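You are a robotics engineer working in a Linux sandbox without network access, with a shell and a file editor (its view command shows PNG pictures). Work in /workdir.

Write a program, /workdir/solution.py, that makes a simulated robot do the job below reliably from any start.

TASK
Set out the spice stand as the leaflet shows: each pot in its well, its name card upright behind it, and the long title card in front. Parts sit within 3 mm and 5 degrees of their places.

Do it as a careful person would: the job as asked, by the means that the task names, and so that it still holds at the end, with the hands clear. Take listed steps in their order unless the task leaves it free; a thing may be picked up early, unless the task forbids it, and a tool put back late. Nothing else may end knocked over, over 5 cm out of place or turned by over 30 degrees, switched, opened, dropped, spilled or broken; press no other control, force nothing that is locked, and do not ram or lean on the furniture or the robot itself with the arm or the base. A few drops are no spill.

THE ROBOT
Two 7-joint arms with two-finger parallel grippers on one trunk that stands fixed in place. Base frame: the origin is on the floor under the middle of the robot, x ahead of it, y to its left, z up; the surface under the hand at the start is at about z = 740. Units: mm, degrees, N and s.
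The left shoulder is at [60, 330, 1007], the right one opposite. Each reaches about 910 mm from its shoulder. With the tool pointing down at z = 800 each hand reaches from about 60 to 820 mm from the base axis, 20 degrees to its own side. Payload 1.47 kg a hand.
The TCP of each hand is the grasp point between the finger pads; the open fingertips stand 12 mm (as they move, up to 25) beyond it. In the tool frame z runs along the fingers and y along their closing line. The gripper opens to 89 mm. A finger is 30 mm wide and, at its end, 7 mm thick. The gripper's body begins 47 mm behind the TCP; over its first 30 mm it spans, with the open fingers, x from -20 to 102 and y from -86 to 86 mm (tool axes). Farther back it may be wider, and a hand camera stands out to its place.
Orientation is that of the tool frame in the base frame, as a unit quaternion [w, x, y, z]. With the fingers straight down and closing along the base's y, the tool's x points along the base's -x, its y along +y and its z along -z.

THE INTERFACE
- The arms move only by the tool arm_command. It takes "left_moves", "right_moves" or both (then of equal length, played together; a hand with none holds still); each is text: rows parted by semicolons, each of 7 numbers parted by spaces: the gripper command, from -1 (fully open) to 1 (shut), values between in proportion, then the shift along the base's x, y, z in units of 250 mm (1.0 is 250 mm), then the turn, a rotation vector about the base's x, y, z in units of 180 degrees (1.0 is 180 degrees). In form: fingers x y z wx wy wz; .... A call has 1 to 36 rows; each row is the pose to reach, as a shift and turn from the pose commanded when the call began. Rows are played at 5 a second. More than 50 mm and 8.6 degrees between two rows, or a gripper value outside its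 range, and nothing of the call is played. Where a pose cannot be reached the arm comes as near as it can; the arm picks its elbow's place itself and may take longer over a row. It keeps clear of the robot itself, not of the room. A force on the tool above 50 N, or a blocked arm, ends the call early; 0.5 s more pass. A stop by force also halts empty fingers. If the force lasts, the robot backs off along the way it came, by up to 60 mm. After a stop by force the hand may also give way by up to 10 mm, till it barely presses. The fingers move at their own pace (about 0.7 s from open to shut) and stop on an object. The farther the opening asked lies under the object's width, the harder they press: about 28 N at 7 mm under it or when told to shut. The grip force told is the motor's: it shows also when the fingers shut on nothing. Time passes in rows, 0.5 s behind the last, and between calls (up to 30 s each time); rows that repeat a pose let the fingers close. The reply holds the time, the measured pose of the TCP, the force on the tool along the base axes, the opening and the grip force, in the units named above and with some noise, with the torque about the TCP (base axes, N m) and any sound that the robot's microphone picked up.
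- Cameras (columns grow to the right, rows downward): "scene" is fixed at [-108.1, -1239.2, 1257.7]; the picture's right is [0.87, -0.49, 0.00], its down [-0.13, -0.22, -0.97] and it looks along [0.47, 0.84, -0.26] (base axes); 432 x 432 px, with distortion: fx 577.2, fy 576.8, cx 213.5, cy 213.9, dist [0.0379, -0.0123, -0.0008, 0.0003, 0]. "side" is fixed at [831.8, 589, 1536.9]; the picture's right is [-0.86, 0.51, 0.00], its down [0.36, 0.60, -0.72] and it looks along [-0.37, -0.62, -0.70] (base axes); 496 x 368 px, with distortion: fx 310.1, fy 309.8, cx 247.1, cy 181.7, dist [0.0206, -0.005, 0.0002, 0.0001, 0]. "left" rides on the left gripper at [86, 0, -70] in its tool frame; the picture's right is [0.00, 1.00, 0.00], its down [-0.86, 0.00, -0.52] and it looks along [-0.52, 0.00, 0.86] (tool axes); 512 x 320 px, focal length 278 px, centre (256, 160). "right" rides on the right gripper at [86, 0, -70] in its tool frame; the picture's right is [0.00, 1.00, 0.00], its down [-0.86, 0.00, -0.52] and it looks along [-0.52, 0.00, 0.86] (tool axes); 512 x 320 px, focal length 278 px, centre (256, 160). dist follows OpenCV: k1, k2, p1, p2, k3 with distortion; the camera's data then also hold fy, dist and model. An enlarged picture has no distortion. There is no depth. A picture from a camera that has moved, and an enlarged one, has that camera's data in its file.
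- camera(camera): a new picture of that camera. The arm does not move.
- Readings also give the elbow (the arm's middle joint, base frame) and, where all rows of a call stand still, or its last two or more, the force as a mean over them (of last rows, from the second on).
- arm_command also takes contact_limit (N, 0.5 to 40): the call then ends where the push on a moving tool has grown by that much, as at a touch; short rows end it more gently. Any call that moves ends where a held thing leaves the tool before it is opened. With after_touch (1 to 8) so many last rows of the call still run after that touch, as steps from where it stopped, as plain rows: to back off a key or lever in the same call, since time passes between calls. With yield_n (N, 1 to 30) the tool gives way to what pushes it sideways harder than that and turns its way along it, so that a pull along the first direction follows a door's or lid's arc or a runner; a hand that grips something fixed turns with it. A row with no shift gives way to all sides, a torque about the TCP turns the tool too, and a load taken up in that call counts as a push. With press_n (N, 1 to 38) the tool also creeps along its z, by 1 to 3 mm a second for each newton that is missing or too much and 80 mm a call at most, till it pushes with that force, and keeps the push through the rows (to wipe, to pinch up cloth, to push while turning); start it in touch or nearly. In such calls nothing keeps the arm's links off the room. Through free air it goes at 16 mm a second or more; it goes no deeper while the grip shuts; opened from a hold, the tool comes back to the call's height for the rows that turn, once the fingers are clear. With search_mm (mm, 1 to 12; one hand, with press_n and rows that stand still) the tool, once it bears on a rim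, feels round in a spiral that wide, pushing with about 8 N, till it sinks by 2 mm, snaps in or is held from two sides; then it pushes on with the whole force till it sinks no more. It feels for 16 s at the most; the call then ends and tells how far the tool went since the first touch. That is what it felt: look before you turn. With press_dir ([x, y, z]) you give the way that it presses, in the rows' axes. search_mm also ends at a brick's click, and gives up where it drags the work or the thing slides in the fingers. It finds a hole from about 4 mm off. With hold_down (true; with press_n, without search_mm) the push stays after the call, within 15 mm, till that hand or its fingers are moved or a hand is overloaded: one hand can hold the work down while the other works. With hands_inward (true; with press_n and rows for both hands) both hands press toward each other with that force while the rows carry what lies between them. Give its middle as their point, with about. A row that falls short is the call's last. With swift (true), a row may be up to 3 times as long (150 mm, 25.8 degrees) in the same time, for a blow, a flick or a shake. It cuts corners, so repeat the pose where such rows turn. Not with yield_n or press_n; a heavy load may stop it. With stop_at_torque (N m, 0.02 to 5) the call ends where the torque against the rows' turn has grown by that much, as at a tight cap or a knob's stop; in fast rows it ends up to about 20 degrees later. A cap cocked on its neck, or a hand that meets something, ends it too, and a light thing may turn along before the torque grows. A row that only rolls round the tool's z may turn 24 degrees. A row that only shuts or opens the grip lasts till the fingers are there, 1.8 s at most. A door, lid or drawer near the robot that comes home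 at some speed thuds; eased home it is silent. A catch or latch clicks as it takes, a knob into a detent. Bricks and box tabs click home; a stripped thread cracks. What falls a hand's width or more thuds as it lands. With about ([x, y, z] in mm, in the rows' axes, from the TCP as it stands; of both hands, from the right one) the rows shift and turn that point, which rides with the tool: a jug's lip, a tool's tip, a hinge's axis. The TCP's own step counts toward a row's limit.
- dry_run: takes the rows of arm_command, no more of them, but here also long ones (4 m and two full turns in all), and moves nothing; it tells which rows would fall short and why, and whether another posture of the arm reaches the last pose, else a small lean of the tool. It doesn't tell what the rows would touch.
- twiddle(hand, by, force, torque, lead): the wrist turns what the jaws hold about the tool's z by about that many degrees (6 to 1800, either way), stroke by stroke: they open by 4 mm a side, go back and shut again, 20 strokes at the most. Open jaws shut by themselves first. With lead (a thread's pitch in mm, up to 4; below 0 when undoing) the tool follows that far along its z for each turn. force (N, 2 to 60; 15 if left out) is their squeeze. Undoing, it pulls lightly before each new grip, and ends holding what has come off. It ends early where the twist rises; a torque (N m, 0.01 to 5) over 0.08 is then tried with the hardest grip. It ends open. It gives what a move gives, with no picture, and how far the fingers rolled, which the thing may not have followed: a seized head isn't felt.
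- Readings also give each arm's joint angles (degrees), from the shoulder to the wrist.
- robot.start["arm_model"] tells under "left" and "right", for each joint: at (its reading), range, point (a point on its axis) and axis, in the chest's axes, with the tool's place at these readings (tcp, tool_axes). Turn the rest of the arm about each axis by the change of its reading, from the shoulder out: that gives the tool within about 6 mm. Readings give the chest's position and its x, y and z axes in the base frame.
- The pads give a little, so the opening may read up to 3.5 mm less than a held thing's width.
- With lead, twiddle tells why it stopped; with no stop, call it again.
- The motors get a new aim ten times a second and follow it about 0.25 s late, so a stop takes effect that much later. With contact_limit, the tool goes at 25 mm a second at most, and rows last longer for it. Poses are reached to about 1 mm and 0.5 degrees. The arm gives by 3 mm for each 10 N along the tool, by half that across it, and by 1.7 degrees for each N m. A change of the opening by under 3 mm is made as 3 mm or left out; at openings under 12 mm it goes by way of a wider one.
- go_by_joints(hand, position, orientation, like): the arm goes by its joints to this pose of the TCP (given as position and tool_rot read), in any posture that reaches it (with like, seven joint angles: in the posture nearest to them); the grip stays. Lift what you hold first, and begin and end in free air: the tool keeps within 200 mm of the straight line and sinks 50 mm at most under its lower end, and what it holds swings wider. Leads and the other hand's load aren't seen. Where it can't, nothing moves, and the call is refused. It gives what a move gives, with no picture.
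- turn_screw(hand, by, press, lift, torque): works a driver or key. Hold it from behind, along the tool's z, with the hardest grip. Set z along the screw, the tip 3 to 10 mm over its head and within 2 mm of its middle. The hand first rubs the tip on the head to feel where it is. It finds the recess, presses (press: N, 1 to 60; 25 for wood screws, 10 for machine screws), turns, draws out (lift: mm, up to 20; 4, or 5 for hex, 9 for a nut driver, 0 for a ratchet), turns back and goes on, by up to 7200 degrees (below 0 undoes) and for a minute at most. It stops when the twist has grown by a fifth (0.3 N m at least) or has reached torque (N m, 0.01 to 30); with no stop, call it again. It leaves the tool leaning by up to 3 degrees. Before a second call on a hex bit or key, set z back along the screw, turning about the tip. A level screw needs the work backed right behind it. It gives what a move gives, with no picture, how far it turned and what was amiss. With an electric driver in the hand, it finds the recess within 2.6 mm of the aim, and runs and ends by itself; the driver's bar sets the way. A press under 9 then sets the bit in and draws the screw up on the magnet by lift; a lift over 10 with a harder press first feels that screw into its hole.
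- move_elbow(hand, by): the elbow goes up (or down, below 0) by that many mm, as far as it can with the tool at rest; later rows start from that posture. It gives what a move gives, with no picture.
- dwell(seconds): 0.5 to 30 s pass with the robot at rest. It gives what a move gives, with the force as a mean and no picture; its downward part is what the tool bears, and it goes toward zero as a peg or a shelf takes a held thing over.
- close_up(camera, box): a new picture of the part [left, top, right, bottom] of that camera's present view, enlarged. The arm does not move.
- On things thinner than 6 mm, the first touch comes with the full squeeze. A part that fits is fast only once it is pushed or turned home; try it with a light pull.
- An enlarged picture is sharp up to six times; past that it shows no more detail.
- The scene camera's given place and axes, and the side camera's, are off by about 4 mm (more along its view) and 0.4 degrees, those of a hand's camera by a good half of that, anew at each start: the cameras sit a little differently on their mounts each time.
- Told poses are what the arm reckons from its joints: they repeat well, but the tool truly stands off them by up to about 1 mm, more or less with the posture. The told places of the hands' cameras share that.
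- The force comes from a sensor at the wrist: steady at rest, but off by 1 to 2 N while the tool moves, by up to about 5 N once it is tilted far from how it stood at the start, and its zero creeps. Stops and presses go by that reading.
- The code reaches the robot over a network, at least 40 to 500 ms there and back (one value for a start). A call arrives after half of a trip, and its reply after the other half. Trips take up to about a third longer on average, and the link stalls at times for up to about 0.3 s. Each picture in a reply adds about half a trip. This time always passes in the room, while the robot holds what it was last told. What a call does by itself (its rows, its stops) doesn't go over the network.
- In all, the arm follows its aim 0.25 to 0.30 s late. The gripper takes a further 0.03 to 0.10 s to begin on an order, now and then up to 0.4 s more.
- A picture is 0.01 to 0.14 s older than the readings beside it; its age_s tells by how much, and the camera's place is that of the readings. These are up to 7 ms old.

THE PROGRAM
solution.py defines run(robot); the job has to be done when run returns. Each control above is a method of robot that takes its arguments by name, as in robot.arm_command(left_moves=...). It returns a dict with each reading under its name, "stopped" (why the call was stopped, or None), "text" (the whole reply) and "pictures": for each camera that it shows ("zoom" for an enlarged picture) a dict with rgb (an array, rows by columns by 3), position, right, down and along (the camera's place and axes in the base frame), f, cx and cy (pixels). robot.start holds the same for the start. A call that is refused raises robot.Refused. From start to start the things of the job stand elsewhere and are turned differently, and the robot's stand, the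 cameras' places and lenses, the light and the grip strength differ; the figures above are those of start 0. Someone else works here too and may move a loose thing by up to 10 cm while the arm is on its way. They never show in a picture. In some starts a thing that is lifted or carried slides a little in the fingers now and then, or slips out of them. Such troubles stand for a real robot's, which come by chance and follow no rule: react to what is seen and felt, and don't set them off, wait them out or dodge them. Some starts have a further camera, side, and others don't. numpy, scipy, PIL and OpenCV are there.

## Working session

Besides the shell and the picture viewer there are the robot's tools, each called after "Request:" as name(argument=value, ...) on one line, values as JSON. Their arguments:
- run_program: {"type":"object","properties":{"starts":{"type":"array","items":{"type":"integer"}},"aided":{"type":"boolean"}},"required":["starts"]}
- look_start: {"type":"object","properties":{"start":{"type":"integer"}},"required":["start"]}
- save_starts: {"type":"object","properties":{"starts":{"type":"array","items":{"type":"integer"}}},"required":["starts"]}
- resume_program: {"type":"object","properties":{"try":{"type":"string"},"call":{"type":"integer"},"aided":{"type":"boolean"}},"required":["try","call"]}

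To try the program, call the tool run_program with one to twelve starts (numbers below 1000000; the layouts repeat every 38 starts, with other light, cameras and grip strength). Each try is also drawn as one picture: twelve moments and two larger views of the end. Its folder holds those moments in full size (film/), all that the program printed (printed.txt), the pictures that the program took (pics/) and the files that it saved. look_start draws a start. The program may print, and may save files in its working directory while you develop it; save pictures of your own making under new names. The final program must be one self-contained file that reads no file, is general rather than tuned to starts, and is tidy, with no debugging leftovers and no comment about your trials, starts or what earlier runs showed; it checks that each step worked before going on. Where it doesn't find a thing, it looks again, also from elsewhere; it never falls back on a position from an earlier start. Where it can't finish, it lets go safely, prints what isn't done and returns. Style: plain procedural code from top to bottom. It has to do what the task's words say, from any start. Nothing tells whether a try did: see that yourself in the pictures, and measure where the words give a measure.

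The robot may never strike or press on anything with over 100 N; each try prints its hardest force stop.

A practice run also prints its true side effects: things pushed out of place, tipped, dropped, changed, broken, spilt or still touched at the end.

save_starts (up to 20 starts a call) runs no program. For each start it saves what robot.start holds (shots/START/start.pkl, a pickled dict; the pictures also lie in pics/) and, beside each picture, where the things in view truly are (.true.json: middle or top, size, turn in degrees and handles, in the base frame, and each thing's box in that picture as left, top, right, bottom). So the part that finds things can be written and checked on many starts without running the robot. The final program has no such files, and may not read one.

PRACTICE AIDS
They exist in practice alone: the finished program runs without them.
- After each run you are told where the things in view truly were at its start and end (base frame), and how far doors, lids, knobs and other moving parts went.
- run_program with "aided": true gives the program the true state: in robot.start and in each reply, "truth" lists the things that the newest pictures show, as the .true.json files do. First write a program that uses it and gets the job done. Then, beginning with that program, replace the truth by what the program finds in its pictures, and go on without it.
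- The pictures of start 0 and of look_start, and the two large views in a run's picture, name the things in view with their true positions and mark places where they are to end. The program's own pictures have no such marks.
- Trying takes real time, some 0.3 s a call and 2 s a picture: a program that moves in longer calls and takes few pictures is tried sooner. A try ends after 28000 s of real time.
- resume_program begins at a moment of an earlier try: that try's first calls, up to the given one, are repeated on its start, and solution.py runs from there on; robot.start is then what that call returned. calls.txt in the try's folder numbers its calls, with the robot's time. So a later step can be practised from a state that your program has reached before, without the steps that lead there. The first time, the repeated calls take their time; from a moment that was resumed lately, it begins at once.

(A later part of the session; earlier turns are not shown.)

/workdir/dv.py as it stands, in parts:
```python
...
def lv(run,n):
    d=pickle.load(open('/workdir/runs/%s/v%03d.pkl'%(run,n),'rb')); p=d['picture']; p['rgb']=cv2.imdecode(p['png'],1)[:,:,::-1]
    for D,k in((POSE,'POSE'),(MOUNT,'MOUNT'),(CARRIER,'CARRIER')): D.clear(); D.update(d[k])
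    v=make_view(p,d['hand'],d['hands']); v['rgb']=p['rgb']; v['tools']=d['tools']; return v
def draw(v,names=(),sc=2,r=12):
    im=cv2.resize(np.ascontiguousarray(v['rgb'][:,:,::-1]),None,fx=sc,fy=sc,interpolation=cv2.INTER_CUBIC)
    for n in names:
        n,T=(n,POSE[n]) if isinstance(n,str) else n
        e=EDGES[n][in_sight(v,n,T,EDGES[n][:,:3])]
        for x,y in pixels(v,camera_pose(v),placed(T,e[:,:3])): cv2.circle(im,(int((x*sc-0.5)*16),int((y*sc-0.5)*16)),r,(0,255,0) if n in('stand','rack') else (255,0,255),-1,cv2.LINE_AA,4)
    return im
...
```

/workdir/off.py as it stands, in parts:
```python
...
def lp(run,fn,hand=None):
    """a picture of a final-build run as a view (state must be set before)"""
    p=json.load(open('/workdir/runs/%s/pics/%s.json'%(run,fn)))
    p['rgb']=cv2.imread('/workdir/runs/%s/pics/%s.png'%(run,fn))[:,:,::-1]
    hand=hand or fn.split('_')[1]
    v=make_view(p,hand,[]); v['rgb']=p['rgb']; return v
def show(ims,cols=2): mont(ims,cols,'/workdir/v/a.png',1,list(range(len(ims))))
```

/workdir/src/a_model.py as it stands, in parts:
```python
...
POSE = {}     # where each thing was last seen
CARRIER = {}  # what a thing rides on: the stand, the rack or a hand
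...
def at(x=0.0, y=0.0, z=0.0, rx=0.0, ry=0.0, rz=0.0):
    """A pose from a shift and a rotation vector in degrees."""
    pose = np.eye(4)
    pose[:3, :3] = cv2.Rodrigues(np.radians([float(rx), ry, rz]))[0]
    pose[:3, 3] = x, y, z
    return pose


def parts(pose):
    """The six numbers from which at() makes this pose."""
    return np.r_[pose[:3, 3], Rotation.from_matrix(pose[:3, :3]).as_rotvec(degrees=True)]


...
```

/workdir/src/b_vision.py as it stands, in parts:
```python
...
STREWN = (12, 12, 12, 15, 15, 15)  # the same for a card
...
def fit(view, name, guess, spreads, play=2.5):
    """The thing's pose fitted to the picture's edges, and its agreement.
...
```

```bash
cd /workdir && sed -n 1,440p src/e_work.py
```

```text
# ----------------------------------------------------------------- planning

HOVER = DEPTH + SAG + 3  # how far above its seat a part is measured
LEEWAY = 38  # how far from its place the stand may be left
OPEN_SIDE = -700  # where the table's front edge is clear of the robot's own stand
AWKWARD = 250  # the cost from which a grip will not do
LIKE = np.array([0.1, 0.1, 0.1, 9])  # how far the columns of two poses may differ for them to count as one


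def in_seat(name, pose):
    """Whether a part at this pose is down in its place."""
    return norm((pose - POSE["stand"] @ SEAT[name])[:3, 3]) < 3 and abs(pose[2, 0]) < np.sin(np.radians(3))


def seated(name):
    return CARRIER.get(name) == "stand" and in_seat(name, POSE[name])


def approach_opening(name):
    return 60 if name in POTS else 14


def holding_places(name):
    """Where along its length a card can be held."""
    return (0, -37, 37) if name == "title card" else (0,)


def grips(name):
    """The hand's possible poses in a part's frame, each with a cost."""
    if name in POTS:
        return [(at(z=POT_HEIGHT - 8, ry=-tilt) @ DOWN @ at(z=-12), abs(tilt - 5) / 4) for tilt in (0, 5, 10, 15)]
    length, height = CARD_SIZE[name]
    choices = []
    for x, flip, tilt in itertools.product(holding_places(name), (0, 180), range(-40, 41, 5)):
        overlap = 0.5 - 15 * np.sin(np.radians(abs(tilt))) if length > 100 else 13
        grip = at(x, 0, height - overlap, rz=flip) @ at(ry=tilt) @ DOWN @ at(z=-12)
        choices.append((grip, (tilt / 12) ** 2 * (5 if length > 100 else 1) + abs(x) / 10))
    return choices


def pose_cost(name, pose, lift, obstacles=None):
    """A cost for the hand's pose at a part: for strain on the arm and, with obstacles, for lack of room."""
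    hand = hand_for(name)
    total = strain(hand, pose) + strain(hand, raised(pose, lift))
    total += abs(roll(hand, pose) - (70 if hand == "left" else 270)) / 40
    if obstacles and total < 300:
        gap = clearance(placed(pose, HAND_SKIN[approach_opening(name)]), obstacles)
        total += max(0, 6 - gap) ** 2 / 2 + 30 * max(0, 0.5 - gap)
    return total


def plan_seat(name, stand, grip, obstacles=None):
    """The cheapest way to seat a part held by this grip: the cost, and its seat in the stand's frame."""
    seats = [SEAT[name] @ at(rz=turn) for turn in (range(0, 360, 10) if name in POTS else [0])]
    options = [(pose_cost(name, stand @ seat @ grip, HOVER, obstacles), seat) for seat in seats]
    return min(options, key=lambda option: option[0])


def plan_take(name, stand, obstacles=None):
    """The cheapest way to take a part so that it can be seated.

    Returns the cost, how the part turns from upright as it is gripped, and the hand's pose in its frame then.
    """
    if name in POTS:
        turns = [(at(rz=turn), 0) for turn in range(0, 360, 10)]
    else:
        turns = [(at(rx=lean), 6 * lean ** 2) for lean in (0, -1, 1, -2, 2)]
    upright, options = stood_up(POSE[name]), []
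    for grip, price in grips(name):
        price += plan_seat(name, stand, grip, obstacles)[0]
        options += [(price + extra + pose_cost(name, upright @ turn @ grip, DEPTH, obstacles), turn, grip)
                    for turn, extra in turns]
    return min(options, key=lambda option: option[0])


def near_face():
    """The stand's side that faces the robot: a pose on it, with x pointing at the stand's weight."""
    faces = [POSE["stand"] @ at(y=15, rz=turn) @ at(x=-depth)
             for turn, depth in ((0, 111), (90, 111), (180, 111), (270, 81))]
    return max(faces, key=lambda face: face[0, 0])


def plan_pull():
    """How far to draw the stand toward the robot so that all its places are in easy reach."""
    stand, inward = POSE["stand"], -near_face()[:3, 0]
    points, obstacles = placed(stand, skin(BOXES["stand"])), things("stand")
    waiting, options = [name for name in STEPS if name not in LOST and not seated(name)], []
    for distance in (0, 20, LEEWAY + 2, 60, 75, 90, 105, 120):
        shifts = [distance * at(rz=turn)[:3, :3] @ inward for turn in (0, -6, 6, -12, 12)]
        rooms = [min(clearance(points + k * shift, obstacles) for k in (0.25, 0.5, 0.75, 1)) for shift in shifts]
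        shift, gap = max(zip(shifts, rooms), key=lambda option: min(option[1], 6))
        cost = sum(plan_take(name, at(*shift) @ stand)[0] for name in waiting)
        options.append((cost + (distance > 0) * (15 + distance / 3 + 10 * max(0, 3 - gap))
                        + 30 * (distance > LEEWAY + 2), shift))
    return min(options, key=lambda option: option[0])[1]


def watch_pose(name):
    """Where the left hand sees a card's slot nearly face on, clear of the right arm."""
    seat = POSE["stand"] @ SEAT[name]
    target = placed(seat, (0, 0, HOVER))
    arm = np.linspace(SHOULDER["right"][:2], target[:2], 40)
    options = []
    for side, turn in itertools.product((90, -90), range(-45, 46, 5)):
        bearing = heading(seat[:, 0]) + side + turn
        if not -115 < (bearing + 180) % 360 - 180 < 0:
            continue
        pose = viewpoint("left", target, bearing, 56, 310)
        room = norm(arm - placed(pose, (0, 0, -247))[:2], axis=1).min()
        options.append((strain("left", pose) + abs(turn) / 2 + max(0, 200 - room) / 2, pose))
    return min(options, key=lambda option: option[0])[1]


def cheapest(hand, name, opening, choices):
    """Of these priced poses of a hand at a pot, the cost and the pose of the one with most ease and room."""
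    obstacles, options = things(name) + [TABLE_TOP], []
    for price, pose in choices:
        cost = price + strain(hand, pose) + strain(hand, raised(pose, 40)) + 20 * (1 + pose[2, 2])
        cost += max(0, slack(hand, pose) - 230) / 4
        gap = -20
        if pose[2, 2] < -0.49 and cost < 500:
            gap = min(clearance(placed(backed(pose, by), HAND_SKIN[opening]), obstacles) for by in (0, 35))
        options.append((cost + max(0, 5 - gap) ** 2 + 40 * max(0, 1 - gap), pose))
    return min(options, key=lambda option: option[0])


def free_spot(hand, name):
    """A clear place on the table near a pot, in easy reach of this hand and the left one."""
    obstacles, options = things(name), []
    for x, y in itertools.product(range(340, 700, 30), range(-90, 421, 30)):
        spot = at(x, POSE["stand"][1, 3] + y, TABLE)
        reach = max(abs(norm((spot[:3, 3] - SHOULDER[arm])[:2]) - 550) for arm in (hand, "left"))
        room = min(70, clearance(spot[:3, 3], obstacles))
        options.append((reach / 3 + norm((spot - POSE[name])[:2, 3]) / 30 - room, spot))
    return min(options, key=lambda option: option[0])[1]


def plan_put_down(hand, name, spot, grip, opening):
    """The cost and the hand's pose to put a pot down as near upright as can be; grip is taken from its middle."""
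    choices = []
    for angle, price in ((0, 0), (15, 4), (30, 10), (90, 70), (120, 85)):
        for lean, turn in itertools.product({angle, -angle}, range(0, 360, 30)):
            height = np.abs(at(ry=lean)[2, :3]) @ (POT_RADIUS, 0, POT_HEIGHT / 2)
            choices.append((price, spot @ at(rz=turn) @ at(z=height, ry=lean) @ grip))
    return cheapest(hand, name, opening, choices)


def plan_righting(hand, name, pose, opening):
    """The cost and the hand's poses to take a pot at this pose, and to put it down on the free table."""
    by_wall = [at(ry=angle) @ DOWN @ at(z=-15) for angle in range(0, 360, 15)]
    by_ends = [at(ry=90) @ DOWN @ at(z=-15, rz=flip) for flip in (90, -90)]
    spot, options = free_spot(hand, name), []
    for grip in by_wall + by_ends:
        choices = [(0, pose @ MIDDLE[name] @ at(rz=spin) @ grip) for spin in range(0, 360, 15)]
        cost, taking = cheapest(hand, name, opening, choices)
        extra, putting = plan_put_down(hand, name, spot, grip, opening)
        options.append((cost + extra, taking, putting))
    return min(options, key=lambda option: option[0])


def straddle(x, y, z, bearing, opening):
    """The hand's pose with its fingertips on either side of a point, along this bearing."""
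    return at(x, y, z, rz=bearing - 90) @ DOWN @ at(z=-fingertip(opening))


def stroke_cost(start, end):
    return strain("right", start) + strain("right", end) + abs(roll("right", start) - roll("right", end)) / 10


def on_table(pose, opening):
    """Whether the hand's fingertips are down on the table."""
    return placed(pose, rectangle(0, 0, fingertip(opening), 16, opening / 2 + 8, 99)[:, :3])[:, 2].min() < TABLE + 1


def settled(name, pose, heights):
    """The pose in which a card comes to lie from this one."""
    centre, rim = centre_of(name, pose), placed(pose, plain_border(name, 3)[::2])
    spread = np.c_[(rim - centre)[:, :2], np.ones(len(rim))]
    slope_x, slope_y, z = linprog((0, 0, 1), -spread, -ground(heights, rim), bounds=(None, None)).x
    normal = np.array([-slope_x, -slope_y, 1]) * np.copysign(1, pose[2, 1])
    tilt = Rotation.align_vectors([normal], [pose[:3, 1]])[0].as_rotvec(degrees=True)
    return at(*centre[:2], z + CARD_THICKNESS / 2, *tilt) @ at(*-centre) @ pose


def push_bearings(name, pose):
    """The ways to push a lying card: the bearing, how far that is off square, and how far off its edge's middle."""
    sides = [(heading(sense * pose[:3, axis]), size / 2)
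             for axis, size in zip((0, 2), CARD_SIZE[name]) for sense in (1, -1)]
    bearings = [side + skew for side, _ in sides for skew in (0, -10, 10, -20, 20)]
    for bearing in bearings + [heading(POSE["rack"][:, 0]) + turn for turn in (0, 90, 180, 270)]:
        skews = [((bearing - side + 180) % 360 - 180, depth) for side, depth in sides]
        yield min(((bearing, skew, depth * np.sin(np.radians(skew))) for skew, depth in skews if abs(skew) < 55),
                  key=lambda way: abs(way[2]))


def pusher(rim, frame, aside, turn, opening):
    """The hand's pose behind a card's rim, to push along the frame's x; and the top of the edge that it meets.

    The hand's lowest point is at height 0.
    """
    rim = placed(inv(frame), rim)
    apart = np.abs(rim[:, 1] - aside)
    edge = rim[apart < apart.min() + 17]
    near = edge[:, 0].min()
    pose = inv(frame) @ eased("right", frame @ at(near - 20, aside, TABLE + 40, rz=turn) @ DOWN)
    points = placed(pose, UNDERSIDE[opening])
    tips = points[points[:, 2] < points[:, 2].min() + 12]
    shift = at(near - 2 - tips[:, 0].max(), aside - tips[:, 1].mean(), -tips[:, 2].min())
    return frame @ shift @ pose, edge[edge[:, 0] < near + 8, 2].max()


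def pushes_along(rim, frame, offset, heights, lengths, tried):
    """For each of these lengths that a card can be pushed: the least price, the opening and the hand's pose."""
    best = {}
    for aside in (0, -7, 7, -14, 14):
        for turn, opening in ((0, 16), (90, 0), (180, 16), (270, 0)):
            pose, top = pusher(rim, frame, offset / 2 + aside, turn, opening)
            points = placed(pose, UNDERSIDE[opening])
            swept = points + np.r_[0, lengths + 4][:, None, None] * frame[:3, 0]
            needed = np.maximum.accumulate((ground(heights, swept) - points[:, 2]).max(1))[1:]
            for length, height in zip(lengths, needed[needed < top - 1.4]):
                if length == lengths[0]:
                    touching = placed(inv(frame), points[points[:, 2] + height < top - 0.5])[:, 1] - offset / 2
                    price = max(0, touching.min() + 10, 10 - touching.max()) ** 2 / 4
                    price += 90 * (opening == 0 and top < height + 5)  # a finger's back rides over a low edge
                    price += strain("right", raised(pose, height)) + abs(roll("right", pose) - 225) / 20
                    price += 100 * sum(np.allclose(raised(pose, height), old, atol=LIKE) for old in tried)
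                if price < best.get(length, [AWKWARD])[0]:
                    best[length] = price, opening, raised(pose, height)
        if best.get(lengths[-1], [AWKWARD])[0] < 20:
            break
    return best


def pushes(name, pose, heights, tried):
    """The pushes that a lying card allows: a price, the card's pose after it, the opening and the hand's poses."""
    rim, inner = placed(pose, EDGES[name][:, :3]), placed(pose, plain_border(name, 3)[::2])
    centre, lengths = centre_of(name, pose), np.arange(0, 400, 7)
    for bearing, skew, offset in push_bearings(name, pose):
        frame = at(*centre[:2], rz=bearing)
        under = ground(heights, inner + lengths[:, None, None] * frame[:3, 0])
        depth, is_off = under - inner[:, 2], under.max(1) == TABLE
        free = np.logical_and.accumulate((depth < depth[0].clip(0) + 3).all(1))
        drop = lengths[is_off].min(initial=999)
        tries = lengths[free & (lengths > 10) & ((lengths % 28 == 14) | ~np.roll(free, -1) | (lengths == drop + 7))]
        choices = pushes_along(rim, frame, offset, heights, tries, tried) if len(tries) else {}
        for length, (price, opening, start) in choices.items():
            if length <= drop + 7 or on_table(start, opening):
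                turn = skew * min(1, length / 50) * (length >= drop)
                after = at(*centre + length * frame[:3, 0], rz=turn) @ at(*-centre) @ pose
                end = at(*(length + 4) * frame[:3, 0]) @ start
                yield price + offset ** 2 / 10 + length / 3 + 90, after, (opening, start, end)


def search_pushes(name, target, heights, tried):
    """The first of the pushes that bring a lying card nearest to the target, and how near that is."""
    order, queue, reached = itertools.count(1), [(0, 0, 0, POSE[name], [])], {}
    while queue and len(reached) < 150:
        _, _, cost, pose, strokes = heapq.heappop(queue)
        place = (*np.round(centre_of(name, pose)[:2] / 14), round(heading(pose[:, 0]) % 180 / 20))
        if place in reached or (strokes and stroke_cost(*strokes[-1][1:]) > 120):
            continue
        reached[place] = norm(centre_of(name, pose) - target) if strokes else np.inf, strokes[:1]
        if reached[place][0] < 40:
            break
        for price, after, stroke in pushes(name, settled(name, pose, heights) if strokes else pose, heights, tried):
            centre = centre_of(name, after)
            if centre[0] > target[0] - 15:
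                rank = cost + price + norm(centre - target)
                heapq.heappush(queue, (rank, next(order), cost + price, after, strokes + [stroke]))
    return min(reached.values(), key=lambda option: option[0])


def plan_slide(name, target, tried):
    """The next push toward the target: the opening and the hand's poses. It is not one of those tried before.

    As far as it can, it keeps off other people's things beside the rack and behind it.
    """
    frame, options = at(*POSE["rack"][:3, 3], rz=(heading(POSE["rack"][:, 0]) + 45) % 90 - 45), []
    for leeway in (0, 30, 999):
        foreign = [block((leeway - 170, 2000), (-1500, -195 - leeway), (0, 9)),
                   block((leeway + 100, 2000), (-1500, -195 - leeway), (0, 130)),
                   block((leeway + 175, 2000), (-70, 900), (0, 130))]
        heights = relief(things(name) + [(frame @ pose, half) for pose, half in foreign])
        options.append(search_pushes(name, target, heights, tried))
        if options[-1][0] < 200:
            break
    _, strokes = min(options, key=lambda option: option[0])
    if not strokes:
        raise Trouble("there is no room to slide the %s" % name)
    return strokes[0]


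def overhang(name):
    """How far a card is to jut out over the table's edge: enough to grip, too little to tip."""
    return 0.37 * CARD_SIZE[name][1]


def plan_last_slide(name):
    """The stroke that turns a card's top toward the robot and, unless that is far, slides it over the table's edge."""
    (x, y, _), height = centre_of(name, POSE[name]), CARD_SIZE[name][1]
    opening, options = height + 6, []
    for flip in (0, 180):
        start = straddle(x, y, TABLE, heading(POSE[name][:, 2]) + flip, opening)
        turned = straddle(x, y, TABLE, 180 + flip, opening)
        out = ROBOT["edge"] - overhang(name) + height - opening / 2 - x
        end = at(out if POSE[name][0, 2] < -0.87 else -5) @ turned
        options.append((stroke_cost(start, end), opening, start, turned, end))
    return min(options, key=lambda option: option[0])[1:]


def seating_cost(name, grip):
    return plan_seat(name, POSE["stand"], grip, things(name))[0]


def plan_face_grip(name):
    """The card's pose and the hand's to take a fallen card by its faces from any side; None without room.

    Both faces carry the same print, so the card may count as turned round.
    """
    table = [block((ROBOT.get("edge", 0), 1200), (-1200, 900), (0, TABLE)),
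             block((0, 1200), (OPEN_SIDE + 200, 900), (0, TABLE))]
    obstacles, options = things(name) + table, []
    for x, bearing, flip, bite in itertools.product(holding_places(name), range(0, 360, 10), (0, 180), (11, 16, 22)):
        aim = MIDDLE[name] @ at(x, ry=bearing) @ DOWN @ at(rz=flip)
        edge = placed(inv(aim), EDGES[name][:, :3])
        grip = aim @ at(z=edge[np.abs(edge[:, 0]) < 3, 2].min() + bite - fingertip(0))
        pose = POSE[name] @ grip
        if pose[2, 2] > 0.1 or strain("right", pose) > AWKWARD:
            continue
        way_in = [pose] + [raised(backed(pose, 38), by) for by in (0, 30, 60)]
        gap = min(clearance(placed(step, HAND_SKIN[14]), obstacles) for step in way_in)
        cost = strain("right", pose) + max(0, 5 - gap) ** 2 + 22 - bite + 10 * pose[2, 2] + abs(x) / 10
        for face, price in ((at(), 0), (at(rz=180), 15)) if gap > 1.5 else ():
            seating = min(AWKWARD, seating_cost(name, face @ grip))
            options.append((cost + price + seating, POSE[name] @ face, pose))
    return min(options, key=lambda option: option[0])[1:] if options else None


def plan_lay_down(name):
    """The hand's pose that leans the card it holds on the open table."""
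    card, options = placed(inv(tool("right")) @ POSE[name], skin(BOXES[name])), []
    for bearing, side in itertools.product(range(0, 360, 20), (45, -45)):
        pose = at(rz=bearing) @ at(rx=side) @ DOWN
        points = placed(pose, card)
        pose = at(*(360, OPEN_SIDE + 60) - points.mean(0)[:2], TABLE - points[:, 2].min()) @ pose
        options.append((strain("right", pose) + abs(roll("right", pose) - 180) / 10 - 20 * pose[0, 2], pose))
    return min(options, key=lambda option: option[0])[1]


# ----------------------------------------------------------------- the work

def lower(hand, goal, step=3, limit=4):
    """Go down by feel; returns how far above the goal the hand came to rest."""
    move(hand, goal, step=step, still=2, limit=limit)
    return tool(hand)[2, 3] - goal[2, 3]


def rise(hand, by):
    move(hand, eased(hand, raised(AIM[hand], by)), step=15, still=3)


def stand_view(hand):
    """A new view of the stand, in which it has been measured again."""
    view = take_view(hand)
    if not follow(view, "stand"):
        raise Trouble("the stand is not where it was")
    return view


def draw_stand_near():
    """Take the stand by the wall between two empty wells and draw it within easy reach."""
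    filled = [SEAT[name][:2, 3] for name in load("stand") if name in POTS]
    walls = [(x, y, z) for _, y, z in WELLS[::3] for x in (-37, 37)
             if all(norm(well - (x, y)) > 40 for well in filled)]
    hands = [hand for hand in SHOULDER if not load(hand)]
    shift, options = plan_pull(), []
    if not walls or not shift.any():
        return
    for hand, (x, y, z), flip, tilt in itertools.product(hands, walls, (90, 270), (0, 6, 12)):
        grip = at(x, y, z - 9 + tilt / 4, rz=flip) @ at(ry=-tilt) @ DOWN @ at(z=-fingertip(42))
        pose = POSE["stand"] @ grip
        gap = clearance(placed(pose, skin(hand_boxes(42)[-3:])), things())
        cost = strain(hand, pose) + strain(hand, at(*shift) @ pose)
        options.append((cost + tilt / 2 + z / 5 + max(0, 10 - gap) ** 2, hand, grip))
    _, hand, grip = min(options, key=lambda option: option[0])
    park(other(hand))
    travel(hand, eased(hand, raised(POSE["stand"] @ grip, 60)), 44)
    stand_view(hand)
    goal = at(*shift) @ POSE["stand"]
    if lower(hand, POSE["stand"] @ grip) < 3:
        set_fingers(hand, 20)
        if width(hand) > 24:
            before = tool(hand)
            move(hand, goal @ grip, step=5, still=3, limit=25)
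            note("stand", at(*(tool(hand) - before)[:2, 3]) @ POSE["stand"])
        set_fingers(hand, 44)
    rise(hand, 60)
    stand_view(hand)
    if norm((POSE["stand"] - goal)[:2, 3]) > 15:
        raise Trouble("the stand did not come along")


def push_stand_back():
    """Ease the stand back toward where it was drawn from, with two fingertips on its near face."""
    way, face = (ROBOT["home"] - POSE["stand"])[:3, 3], near_face()
    if norm(way) < LEEWAY + 6 or way @ face[:3, 0] < norm(way) / 2:
        return
    shift = at(*way * (1 - (LEEWAY - 8) / norm(way)))
    pose = face @ at(z=12, ry=-16) @ DOWN @ at(15, 0, -fingertip(75))
    hand = min(SHOULDER, key=lambda hand: strain(hand, pose) + strain(hand, shift @ pose))
    grip, away = inv(POSE["stand"]) @ pose, at(*-18 * face[:3, 0])
    park(other(hand))
    travel(hand, raised(away @ pose, 110), 75)
    stand_view(hand)
    before = POSE["stand"]
    move(hand, raised(away @ before @ grip, 50), step=20, still=0)
    if lower(hand, away @ before @ grip, 5) < 3:
        move(hand, at(*-8 * face[:3, 0]) @ before @ grip, step=3, still=0, limit=25)
        move(hand, shift @ before @ grip, step=1, still=3, limit=25)
        note("stand", at(*(tool(hand) - before @ grip)[:2, 3]) @ before)
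    move(hand, away @ AIM[hand], step=3, still=0)
    rise(hand, 110)
    stand_view(hand)
    if norm((ROBOT["home"] - POSE["stand"])[:3, 3]) > LEEWAY + 6:
        raise Trouble("the stand did not slide back")


def look_again(name):
    """Find a part anew, with all that stands about it."""
    if name in CARDS:
        next(rack_views(POSE["rack"][:2, 3]))
    elif name in find_pots(POSE[name][:2, 3]):
        lose(name)
        raise Trouble("the %s was not found" % name)


def still_there(view, name):
```

```bash
cd /workdir && sed -n 440,870p src/e_work.py
```

```text
def still_there(view, name):
    """Look at a part from above before taking it; returns whether all is where it was."""
    before = dict(POSE)
    if name in CARDS:
        seen = follow(view, CARRIER[name])
    else:
        found = spot_pots(view, POSE[name], [pot for pot in POTS if pot not in CARRIER], 120)
        POSE.update(found)
        seen = name in found
    if not seen:
        look_again(name)
    elif name in CARDS:
        slot = stood_up(POSE[name])
        pose, quality = fit_in_slot(view, name, slot)
        POSE[name] = pose if quality > SURE and leans(pose) else slot
    return seen and all(norm((POSE[thing] - pose)[:3, 3]) < 6 for thing, pose in before.items())


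def grasp(hand, name, pose, aside=(0, 0, 0)):
    """Go down to a part, grip it and lift it a little; returns whether the hand has it.

    The hand comes down aside of the pose where a card leans, and stands it up before gripping.
    """
    opening, entry = OPENING[hand], at(*aside) @ pose
    move(hand, eased(hand, backed(entry, 38)), step=15, still=0)
    lower(hand, entry, 5, 6)
    if norm((tool(hand) - entry)[:3, 3]) > 3.5:
        return False
    if norm(aside) > 1:
        move(hand, pose, step=2, still=3, limit=6)
    set_fingers(hand, 30 if name in POTS else 0)
    if not holds(hand, name) or width(hand) > opening - 9:
        set_fingers(hand, opening)
        return False
    POSE[name] = tool(hand) @ inv(pose) @ POSE[name]
    CARRIER[name] = hand
    move(hand, raised(AIM[hand], DEPTH + 2), step=6)
    return True


def let_go(name):
    hand = CARRIER.pop(name)
    set_fingers(hand, width(hand) + (14 if name in POTS else 10.5))


def back_off(hand):
    move(hand, eased(hand, backed(AIM[hand], 45)), step=10, still=0)
    rise(hand, 50)


def put_down(hand, name, pose=None):
    """Lower a held part by feel onto the free table, and let it go."""
    if name in CARDS:
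        pose = plan_lay_down(name)
    elif pose is None:
        grip = inv(POSE[name] @ MIDDLE[name]) @ tool(hand)
        grip = at(rz=90 - heading(grip[:, 1])) @ grip
        pose = plan_put_down(hand, name, free_spot(hand, name), grip, 60)[1]
    travel(hand, eased(hand, raised(pose, HOVER)))
    lower(hand, raised(pose, -6))
    let_go(name)
    lose(name)
    back_off(hand)


def post_other_hand(name):
    """The hand that does not set this part goes out of the way or, for a card, to where it can watch."""
    if name in POTS:
        park("right")
    else:
        travel("left", watch_pose(name), FULLY_OPEN)


def take(name):
    """Pick a part up."""
    hand = hand_for(name)
    for _ in range(4):
        post_other_hand(name)
        _, turn, grip = plan_take(name, POSE["stand"], things(name))
        travel(hand, eased(hand, raised(stood_up(POSE[name]) @ turn @ grip, 70)), approach_opening(name))
        if still_there(take_view(hand), name):
            seen, POSE[name] = POSE[name], stood_up(POSE[name]) @ turn
            if grasp(hand, name, POSE[name] @ grip, ((seen - stood_up(seen)) @ grip)[:3, 3]):
                return
            POSE[name] = seen
            rise(hand, 70)
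            look_again(name)
    lose(name)
    raise Trouble("the %s could not be taken" % name)


def watch(name):
    """A close view of a card and the stand, from the left hand, tied to the stand's known pose."""
    view = take_view("left", placed(POSE["stand"] @ SEAT[name], (0, 0, HOVER)), 250)
    guesses = [POSE["stand"]] + sweep(view, POSE["stand"], EDGES["stand"], 8, [0])
    pose, quality = best_fit(view, "stand", guesses, (3, 3, 1.5, 0.15, 0.15, 0.4))
    if quality < SURE:
        raise Trouble("the stand is not where it was")
    view["pose"] = POSE["stand"] @ inv(pose) @ view["pose"]
    return view


def measure_held(name):
    """Measure the stand, and how the part lies in the fingers; returns whether it can be seated so."""
    hand = hand_for(name)
    view = stand_view(hand)
    if name in POTS:
        guess = POSE[name] @ at(rz=heading((inv(POSE[name]) @ tool(hand))[:, 1]) - 90)
        spreads = (5, 0.7, 5, 0.5, 6, 0)
        pose, quality = fit(view, name, guess, spreads, 4)
        if quality < 0.8:
            slid = [guess @ at(x, 0, z + 30, ry=turn) @ at(z=-30)
                    for x in (-7, 0, 7) for z in (-12, -6, 0, 6, 12) for turn in range(-42, 43, 14)]
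            pose, quality = best_fit(view, name, [pose] + slid, spreads)
        pose = pose @ inv(guess) @ POSE[name]
    else:
        pose, quality = fit_askew(watch(name), name, POSE[name])
    if quality < 0.45:
        return False
    POSE[name] = pose
    return name in CARDS or -pose[:3, 2] @ tool(hand)[:3, 2] > np.cos(np.radians(30))


def seating(name, seat, lift):
    """The hand's pose that brings the part it holds this far above its seat."""
    return raised(POSE["stand"] @ seat, lift) @ inv(POSE[name]) @ tool(hand_for(name))


def steady_card(hand, pose):
    """Stand a card on its edge: the fingers close in without gripping it, and open again."""
    move(hand, pose, opening=4.2, still=7)
    set_fingers(hand, 13)


def seat_part(name):
    """Bring the held part over its place, set it in and let go."""
    hand = hand_for(name)
    post_other_hand(name)
    _, seat = plan_seat(name, POSE["stand"], inv(POSE[name]) @ tool(hand), things(name))
    travel(hand, eased(hand, seating(name, seat, HOVER)))
    for _ in range(6):
        expected = seating(name, seat, 0)
        if not measure_held(name):
            break
        change = parts(inv(expected) @ seating(name, seat, 0))
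        if norm(change[:3]) > 6 or norm(change[3:]) > 4:
            travel(hand, eased(hand, seating(name, seat, HOVER)))
            continue
        move(hand, seating(name, seat, DEPTH + 6), step=8)
        goal = seating(name, seat, 0.3)
        short = lower(hand, goal, 2.5)
        if 3 < short < DEPTH - 4:
            short = lower(hand, goal, 1.5, 7)
        if short < 5:
            resting = tool(hand)
            let_go(name)
            POSE[name], CARRIER[name] = POSE["stand"] @ seat, "stand"
            if name in CARDS:
                steady_card(hand, resting)
            move(hand, raised(AIM[hand], 28), step=10, still=0)
            rise(hand, 40)
            return
        move(hand, eased(hand, raised(AIM[hand], HOVER - short)), step=8, still=3)
    if name in POTS:
        put_down(hand, name)
    raise Trouble("the %s could not be seated as it lay in the fingers" % name)


def how_it_sits(view, name):
    """What a view from above shows of a part in its place: "right", "leaning" or "unseen"."""
    pose, quality = (fit_in_well if name in POTS else fit_in_slot)(view, name, POSE["stand"] @ SEAT[name])
    if quality < 0.5 or not in_seat(name, pose):
        return "unseen"
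    POSE[name] = pose
    return "leaning" if name in CARDS and leans(pose) else "right"


def straighten(name):
    """Reach over the top of a card that leans in its slot, and stand it up."""
    seat, height = POSE["stand"] @ SEAT[name], CARD_SIZE[name][1]
    overlap, opening = (13, 14) if name == "title card" else (7, 20)
    foot = seat @ at(y=0.8 * np.sign(parts(inv(seat) @ POSE[name])[3]))
    points, places, options = skin(hand_boxes(opening)), (-37, 37) if name == "title card" else (0,), []
    for hand, x, flip, tilt in itertools.product(SHOULDER, places, (0, 180), range(-50, 51, 10)):
        pose = foot @ at(x, 0, height - overlap + 15 * np.sin(np.radians(abs(tilt))), rz=flip) @ at(ry=tilt)
        pose = pose @ DOWN @ at(z=-fingertip(opening))
        gap = clearance(placed(pose, points), things(name))
        cost = strain(hand, pose) + strain(hand, raised(pose, 20))
        options.append((cost + (tilt / 12) ** 2 + max(0, 3 - gap) ** 2 + 8 * (hand == "left"), hand, pose))
    _, hand, pose = min(options, key=lambda option: option[0])
    park(other(hand))
    travel(hand, eased(hand, raised(pose, 40)), opening)
    pose = inv(POSE["stand"]) @ pose
    stand_view(hand)
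    pose = POSE["stand"] @ pose
    move(hand, raised(pose, overlap + 4), step=10, still=0)
    if lower(hand, pose, 3, 3) < 3:
        steady_card(hand, pose)
    move(hand, raised(AIM[hand], 18), step=10, still=0)
    rise(hand, 35)


def look_at_stand(target, distance, turn=0, slant=27):
    """A slanting view of a point of the stand, across its slots."""
    stand, options = POSE["stand"], []
    for hand, side in itertools.product(SHOULDER, (90, -90)):
        pose = viewpoint(hand, placed(stand, target), heading(stand[:, 0]) + side + turn, slant, distance)
        cost = strain(hand, pose) + norm((pose - tool(hand))[:3, 3]) / 40 + max(0, slack(hand, pose) - 330)
        options.append((cost + 100 * bool(load(hand)), hand, pose))
    _, hand, pose = min(options, key=lambda option: option[0])
    park(other(hand))
    travel(hand, pose, FULLY_OPEN)
    return stand_view(hand)


def check_part(name, just_set):
    """Look closely at a part in its place and mend what is amiss; returns whether it sat right."""
    state = how_it_sits(stand_view(hand_for(name)), name) if just_set else "unseen"
    for distance, turn, slant in ((220, 20, 27), (220, -35, 27), (250, 0, 45)):
        if state == "unseen":
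            state = how_it_sits(look_at_stand(placed(SEAT[name], (0, 0, 35)), distance, turn, slant), name)
    if state == "leaning":
        straighten(name)
    if state == "unseen":
        lose(name)
    return state == "right"


def right_pot(name):
    """Pick a fallen pot up and put it on the free table: upright if there is room to, else as it lies."""
    centre, options = centre_of(name, POSE[name]), []
    hand = nearer_hand(centre)
    for price, pose, opening in ((0, POSE[name], 60), (150, at(*centre) @ inv(MIDDLE[name]), 70)):
        cost, taking, putting = plan_righting(hand, name, pose, opening)
        options.append((price + cost, taking, putting, opening))
    cost, taking, putting, opening = min(options, key=lambda option: option[0])
    if cost > 800:
        raise Trouble("the %s lies out of reach" % name)
    park(other(hand))
    travel(hand, eased(hand, backed(taking, 55)), opening)
    if grasp(hand, name, taking):
        put_down(hand, name, putting)
    else:
        back_off(hand)


def recover_pot(name):
    """Find a pot that has gone missing, and bring it to where it can be taken again."""
    for _ in range(6):
        if name in CARRIER:
            withdraw(CARRIER[name])
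        lose(name)
        pose = POSE[name] = find_fallen(name)
        upright = pose[2, 2] > 0.99
        if upright and norm((pose - POSE["stand"] @ SEAT[name])[:3, 3]) < 5:
            POSE[name], CARRIER[name] = POSE["stand"] @ SEAT[name], "stand"
            return
        if upright and abs(pose[2, 3] - floor_under(pose)) < 5:
            POSE[name] = at(*pose[:2, 3], floor_under(pose))
            return
        right_pot(name)
    raise Trouble("the %s could not be stood up" % name)


def feel_table_edge():
    """Find the table's front edge with the side of the fingers."""
    pose = straddle(130, OPEN_SIDE, TABLE - 10, 90, 14)
    park("left")
    travel("right", raised(pose, 60), 14)
    touched = lower("right", pose, 5) < 3 and move("right", at(250) @ pose, step=2.5, limit=3)
    edge = tool("right")[0, 3] + 15
    move("right", at(-10, 0, 5) @ AIM["right"], step=5, still=0)
    rise("right", 70)
    if not touched:
        raise Trouble("the table's edge was not felt")
    ROBOT["edge"] = edge


def slide_card(name, opening, start, *goals):
    """Slide a lying card along with the side of a finger, and without ever squeezing it."""
    park("left")
    travel("right", eased("right", raised(start, 50)), opening)
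    short = max(-1, lower("right", raised(start, -4), 4, 3) - 4)
    if short < 4:
        if on_table(start, opening):
            move("right", *(raised(pose, short) for pose in goals), step=12, still=2, press=4)
        else:
            move("right", *(raised(pose, short + 1) for pose in (start, *goals)), step=5, still=2, limit=3)
        POSE[name] = tool("right") @ inv(raised(start, short)) @ POSE[name]
        way = (goals[-1] - start)[:2, 3]
        move("right", at(*-2.5 * way / norm(way), 3) @ AIM["right"], still=0)
    lose(name)
    rise("right", 70)


def take_by_faces(name, pose):
    """Pick a fallen card up; returns whether the hand has it so that it can be seated."""
    park("left")
    travel("right", eased("right", raised(backed(pose, 38), 40)), 14)
    if not grasp("right", name, pose):
        move("right", backed(pose, 38), raised(backed(pose, 38), 60), step=10)
        lose(name)
    elif seating_cost(name, inv(POSE[name]) @ tool("right")) >= AWKWARD:
        put_down("right", name)
    park("right")
    return name in CARRIER


def recover_card(name):
    """Find a card that has gone missing and take it; one that lies flat is slid over the table's edge for that."""
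    look_again(name)
    tried = []
    for _ in range(20):
        pose = find_fallen(name)
        pose = POSE[name] = pose if pose[:3, 0] @ LOST[name][:3, 0] > 0 else pose @ at(rz=180)
        for carrier, slot in free_slots(name):
            if norm((pose - slot)[:3, 3]) < 4 and pose[2, 2] > 0.98 and abs(pose[2, 0]) < 0.05:
                POSE[name], CARRIER[name] = slot, carrier
                return
        grip = plan_face_grip(name)
        if grip:
            POSE[name], pose = grip
            if take_by_faces(name, pose):
                return
            continue
        if "edge" not in ROBOT:
            feel_table_edge()
        turning_place = np.array([ROBOT["edge"] + 90, OPEN_SIDE, TABLE])
        if norm(centre_of(name, pose) - turning_place + (30, 0, 0)) < 75:
            stroke = plan_last_slide(name)
        else:
            stroke = plan_slide(name, turning_place, tried)
        tried.append(stroke[1])
        slide_card(name, *stroke)
    raise Trouble("the %s could not be picked up" % name)


def set_part(name):
    """Get a part into its place from wherever it is; returns whether there was anything to do."""
    for attempt in range(5):
        if name in LOST:
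            (recover_pot if name in POTS else recover_card)(name)
            LOST.pop(name, None)
        to_set = not seated(name)
        if to_set:
            if name not in load(hand_for(name)):
                take(name)
            seat_part(name)
        if check_part(name, to_set):
            return to_set or attempt > 0
    raise Trouble("the %s does not sit right" % name)


def inspect():
    """Look the whole stand over; returns the parts that are not seen to sit right."""
    view = look_at_stand((0, 0, 60), 300)
    return [name for name in STEPS if how_it_sits(view, name) != "right"]


def regroup():
    """After any trouble: lift the hands clear, and find the stand again."""
    for hand in ("right", "left"):
        park(hand)
    if "stand" in POSE:
        find_stand("right" if load("left") else "left", POSE["stand"][:2, 3])


def persist(step, *arguments):
    """Do a step; after trouble, regroup and try again."""
    for attempt in range(5):
        try:
            if attempt:
                regroup()
                if step is set_part:
                    draw_stand_near()
            return step(*arguments)
        except (Trouble, ROBOT["robot"].Refused) as trouble:
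            print("Trouble: %s." % trouble)
    raise Trouble("the trouble does not go away")


def survey():
    """Find the stand, the pots and the cards."""
    for hand in SHOULDER:
        park(hand)
    calibrate("left", (650, 20))
    x, y = POSE["stand"][:2, 3]
    if find_pots((x, y + 245)):
        raise Trouble("the pots were not all found")
    calibrate("right", (x, y))
    find_cards((x, y - 270))


def finish():
    """Put the stand back and look it over, till there is nothing left to mend."""
    for _ in range(4):
        persist(push_stand_back)
        if not any([persist(set_part, name) for name in persist(inspect)]):
            return
    raise Trouble("the parts do not stay right")


def withdraw(hand):
    """Put down what a hand still holds, and take the hand out of the way."""
    for name in load(hand):
        put_down(hand, name)
    park(hand)


def run(robot):
    ROBOT.update(robot=robot, readings=robot.start)
    for hand in SHOULDER:
        AIM[hand], OPENING[hand], MOUNT[hand] = tool(hand), FULLY_OPEN, at()
    try:
        persist(survey)
        persist(draw_stand_near)
        for name in STEPS:
            persist(set_part, name)
        finish()
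        print("The spice stand is set out.")
    except Trouble as trouble:
        print("Not finished: %s." % trouble)
        print("Not in place:", ", ".join(name for name in STEPS if not seated(name)) or "nothing")
    for hand in ("right", "left"):
        try:
            withdraw(hand)
        except (Trouble, robot.Refused) as trouble:
            print("The %s hand is not clear: %s." % (hand, trouble))
```

```bash
cd /workdir && cat h_a.txt | awk '{print $1,$2,$3,$4,$5,$6}' | tr '\n' ';'; echo; cat off.py; cat o4.py; cat dv.py; cat ed.py; cat mkset.py e22.py; ls runs | tail -40 | tr '\n' ' '
```

```text
100 paprika card ok 3 2;101 sumac card ok 4 20;102 paprika card ok 5 10;103 pepper card ok 4 4;104 turmeric card ok 3 2;105 title card ok 3 5;106 salt card ok 4 4;107 paprika card ok 5 12;108 turmeric card ok 3 2;109 oregano card ok 4 3;110 paprika card ok 3 1;111 pepper card ok 3 3;112 oregano card ok 3 1;113 salt card noroom 1 8;114 salt card ok 5 6;115 paprika card ok 3 2;116 oregano card ok 3 2;117 pepper card noroom 4 4;118 title card ok 2 5;119 turmeric card ok 3 2;120 salt card ok 7 18;121 pepper card ok 6 8;122 pepper card ok 5 6;123 salt card ok 4 3;124 oregano card ok 3 3;125 paprika card ok 8 15;126 title card ok 3 6;127 pepper card ok 4 3;128 paprika card ok 3 2;129 pepper card ok 8 19;
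from dv import *
import json
def lp(run,fn,hand=None):
    """a picture of a final-build run as a view (state must be set before)"""
    p=json.load(open('/workdir/runs/%s/pics/%s.json'%(run,fn)))
    p['rgb']=cv2.imread('/workdir/runs/%s/pics/%s.png'%(run,fn))[:,:,::-1]
    hand=hand or fn.split('_')[1]
    v=make_view(p,hand,[]); v['rgb']=p['rgb']; return v
def show(ims,cols=2): mont(ims,cols,'/workdir/v/a.png',1,list(range(len(ims))))
from off import *
v=lv('067_start431',18); name='salt card'; POSE.pop(name,None); CARRIER.pop(name,None)
true=at(650,-195,752,rz=-87); ims=[]
for fn in ('116_right','118_zoom','122_zoom','126_zoom','128_right','131_zoom','135_zoom','139_zoom','141_right'):
    v=lp('066_start431',fn,'right')
    p,q=fit(v,name,true,STREWN); t=time.time(); cs=list(corners_seen(v)); P=corner_poses(v,name,40); t=time.time()-t
    print(fn,'true fit q %.2f credit %.2f'%(q,credit(v,name,p,q)),len(cs),'%.1f s'%t,[round(norm(centre_of(name,x)-centre_of(name,true))) for x in P])
    pose,q=fit_strewn(v,name,at(628,-160,752,rz=-87),100); print('   found',centre_of(name,pose),q)
    im=draw(v,[(name,pose)],1)
    for c in cs: cv2.polylines(im,[c.astype(np.int32)],False,(0,255,255))
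    ims.append(im)
show(ims,3)
import pickle,glob,time,sys
for f in sorted(glob.glob('/workdir/src/[a-e]_*.py')): exec(open(f).read())
from mont import mont
np.set_printoptions(precision=2,suppress=True,linewidth=170)
def lv(run,n):
    d=pickle.load(open('/workdir/runs/%s/v%03d.pkl'%(run,n),'rb')); p=d['picture']; p['rgb']=cv2.imdecode(p['png'],1)[:,:,::-1]
    for D,k in((POSE,'POSE'),(MOUNT,'MOUNT'),(CARRIER,'CARRIER')): D.clear(); D.update(d[k])
    v=make_view(p,d['hand'],d['hands']); v['rgb']=p['rgb']; v['tools']=d['tools']; return v
def draw(v,names=(),sc=2,r=12):
    im=cv2.resize(np.ascontiguousarray(v['rgb'][:,:,::-1]),None,fx=sc,fy=sc,interpolation=cv2.INTER_CUBIC)
    for n in names:
        n,T=(n,POSE[n]) if isinstance(n,str) else n
        e=EDGES[n][in_sight(v,n,T,EDGES[n][:,:3])]
        for x,y in pixels(v,camera_pose(v),placed(T,e[:,:3])): cv2.circle(im,(int((x*sc-0.5)*16),int((y*sc-0.5)*16)),r,(0,255,0) if n in('stand','rack') else (255,0,255),-1,cv2.LINE_AA,4)
    return im
if __name__=='__main__':
    run=sys.argv[1]; sc=float(sys.argv[2]); ims=[]; ns=[int(a) for a in sys.argv[3:] if a.isdigit()]
    for n in ns:
        v=lv(run,n); ims.append(draw(v,[] if 'raw' in sys.argv else list(POSE),sc))
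    mont(ims,max(1,int(1600/512/sc)),'/workdir/v/a.png',1,ns)
import re
def sub(f,a,b):
    s=open(f).read(); assert a in s,(f,a); open(f,'w').write(s.replace(a,b))
def subdef(f,name,new):
    s=open(f).read(); i=s.index('def %s('%name); m=re.search(r'\n\n\n(?=\S)',s[i:]); j=i+m.start() if m else len(s.rstrip('\n'))
    open(f,'w').write(s[:i]+new.strip('\n')+s[j:] if new else s[:i]+s[j+3:])
A,B,C,D,W,Z=['src/'+n+'.py' for n in('a_model','b_vision','c_motion','d_find','e_work','z_dev')]
from dv import *
import re,os,sys
S=[];N=[]
for run in sorted(os.listdir('runs')):
    if int(run[:3])<58 or not os.path.exists('runs/%s/log.txt'%run): continue
    seen={}
    for l in open('runs/%s/log.txt'%run):
        m=re.search(r'TUMBLED v(\d+) (\w+ card) .* TRUE (\[.*\]) (\d+)',l)
        if m: seen[int(m[1])]=(m[2],eval(m[3]),int(m[4]))
    cnt={}
    for n,(name,c,t) in seen.items():
        if run=='060_start9' and n>73: continue
        v=lv(run,n); px=pixels(v,camera_pose(v),np.array(c)); close=norm(camera_pose(v)[:3,3]-c)<300
        if not ((px>v['size']*0.15).all() and (px<v['size']*0.85).all()):
            if ((px<-30).any() or (px>v['size']+30).any()):
                key=(name,'neg'); cnt[key]=cnt.get(key,0)+1
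                if cnt[key]<=(12 if name[:4] in('salt','pepp') else 2): N.append((run,n,name,c,t,close))
            continue
        key=(name,tuple(np.round(np.array(c)/10)),close); cnt[key]=cnt.get(key,0)+1
        if cnt[key]<=((6 if name[:4] in('salt','pepp') else 2) if close else 2): S.append((run,n,name,c,t,close))
pickle.dump((S,N),open('cardset.pkl','wb')); print(len(S),sum(s[5] for s in S),len(N))
from dv import *
from multiprocessing import Pool
cv2.setNumThreads(1)
S,N=pickle.load(open('cardset.pkl','rb'))
def one(s):
    run,n,name,c,t,close=s
    v=lv(run,n); POSE.pop(name,None); CARRIER.pop(name,None); t0=time.time()
    rng=np.random.default_rng(n)
    last=at(*(np.array(c)+rng.uniform(-15,15,3)*(1,1,0)),rx=30)@inv(MIDDLE[name])
    if s in N:
        C=camera_pose(v); last=at(*(C[:3,3]+C[:3,2]*(760-C[2,3])/C[2,2]))
    p,m=fit_fallen(v,name,last) if close else fit_strewn(v,name,at(*(camera_pose(v)[:3,3]+camera_pose(v)[:3,2]*(740-camera_pose(v)[2,3])/camera_pose(v)[2,2])),250)
    return p,m,time.time()-t0
with Pool(2) as P: R=P.map(one,S+N,4)
ok=0;okc=0;wrong=0
for (run,n,name,c,t,close),(p,m,dt) in zip(S,R):
    e=norm(centre_of(name,p)-c); et=abs(np.degrees(np.arccos(p[2,2].clip(-1,1)))-t)
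    good=e<(6 if close else 30) and (et<15 or not close); sure=m>(SURE if close else 0.5); ok+=good and sure; wrong+=sure and not good
    if not (good and sure): print(run[1:3]+run[9:],n,name[:4],'C' if close else 'O','m %.2f err %.0f tilt %.0f/%d'%(m,e,et,t),'' if good else 'BAD',end=' | ')
print(); print('ok',ok,'of',len(S),'wrong and sure',wrong,'time %.1f'%np.mean([r[2] for r in R]))
print('neg',[(s[0][1:3]+s[0][9:],s[1],s[2][:4],round(r[1],2)) for s,r in zip(N,R[len(S):]) if r[1]>0.5],len(N))
pickle.dump(R,open('e22.pkl','wb'))
064_start404 064_start405 064_start406 064_start407 064_start408 064_start409 064_start410 064_start411 065_start412 065_start413 065_start414 065_start415 065_start416 065_start417 065_start418 065_start419 065_start420 065_start421 065_start422 065_start423 066_start424 066_start425 066_start426 066_start427 066_start428 066_start429 066_start430 066_start431 066_start432 066_start433 066_start434 066_start435 067_start427 067_start430 067_start431 067_start434 068_start430 069_start430 070_start430 071_start434 
```

```bash
cd /workdir && pkill -f h1.py; sleep 1; pkill -f h1.py; cat > o5.py <<'E'
from off import *
v=lv('067_start431',18); name='salt card'; POSE.pop(name,None); CARRIER.pop(name,None)
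true=at(650,-195,752,rz=-87); ims=[]
for fn in ('116_right','118_zoom','122_zoom','126_zoom','131_zoom','135_zoom'):
    v=lp('066_start431',fn,'right')
    p,q=fit(v,name,true,STREWN)
    print(fn,v['size'],v['f'],'q %.2f'%q,parts(p))
    im=draw(v,[],1); 
    ims.append(im)
show(ims,3)
E
python3 o5.py; cat runs/066_start431/printed.txt | head -30
```

```text
116_right [512 320] 277.5 q 0.80 [ 648.   -197.75  753.55   -2.85   -0.93  -88.51]
118_zoom [512 320] 467.4 q 0.87 [ 644.99 -188.95  755.4     0.66    1.38  -85.98]
122_zoom [512 320] 467.4 q 0.86 [ 649.1  -194.68  751.42   -0.11    0.14  -87.25]
126_zoom [512 320] 467.4 q 0.86 [ 649.15 -195.38  751.67    0.02    0.09  -87.04]
131_zoom [512 320] 467.4 q 0.84 [ 647.5  -194.44  753.04    0.38    0.28  -86.14]
135_zoom [512 320] 467.4 q 0.87 [ 648.13 -195.86  753.24   -0.     -0.33  -87.55]
Trouble: the salt card slipped out of the fingers.
Trouble: the salt card was not found.
Trouble: the salt card was not found.
Trouble: the salt card was not found.
Trouble: the salt card was not found.
Not finished: the trouble does not go away.
Not in place: salt card, pepper card, sumac card, paprika pot, turmeric pot, oregano pot, paprika card, turmeric card, oregano card, title card
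```

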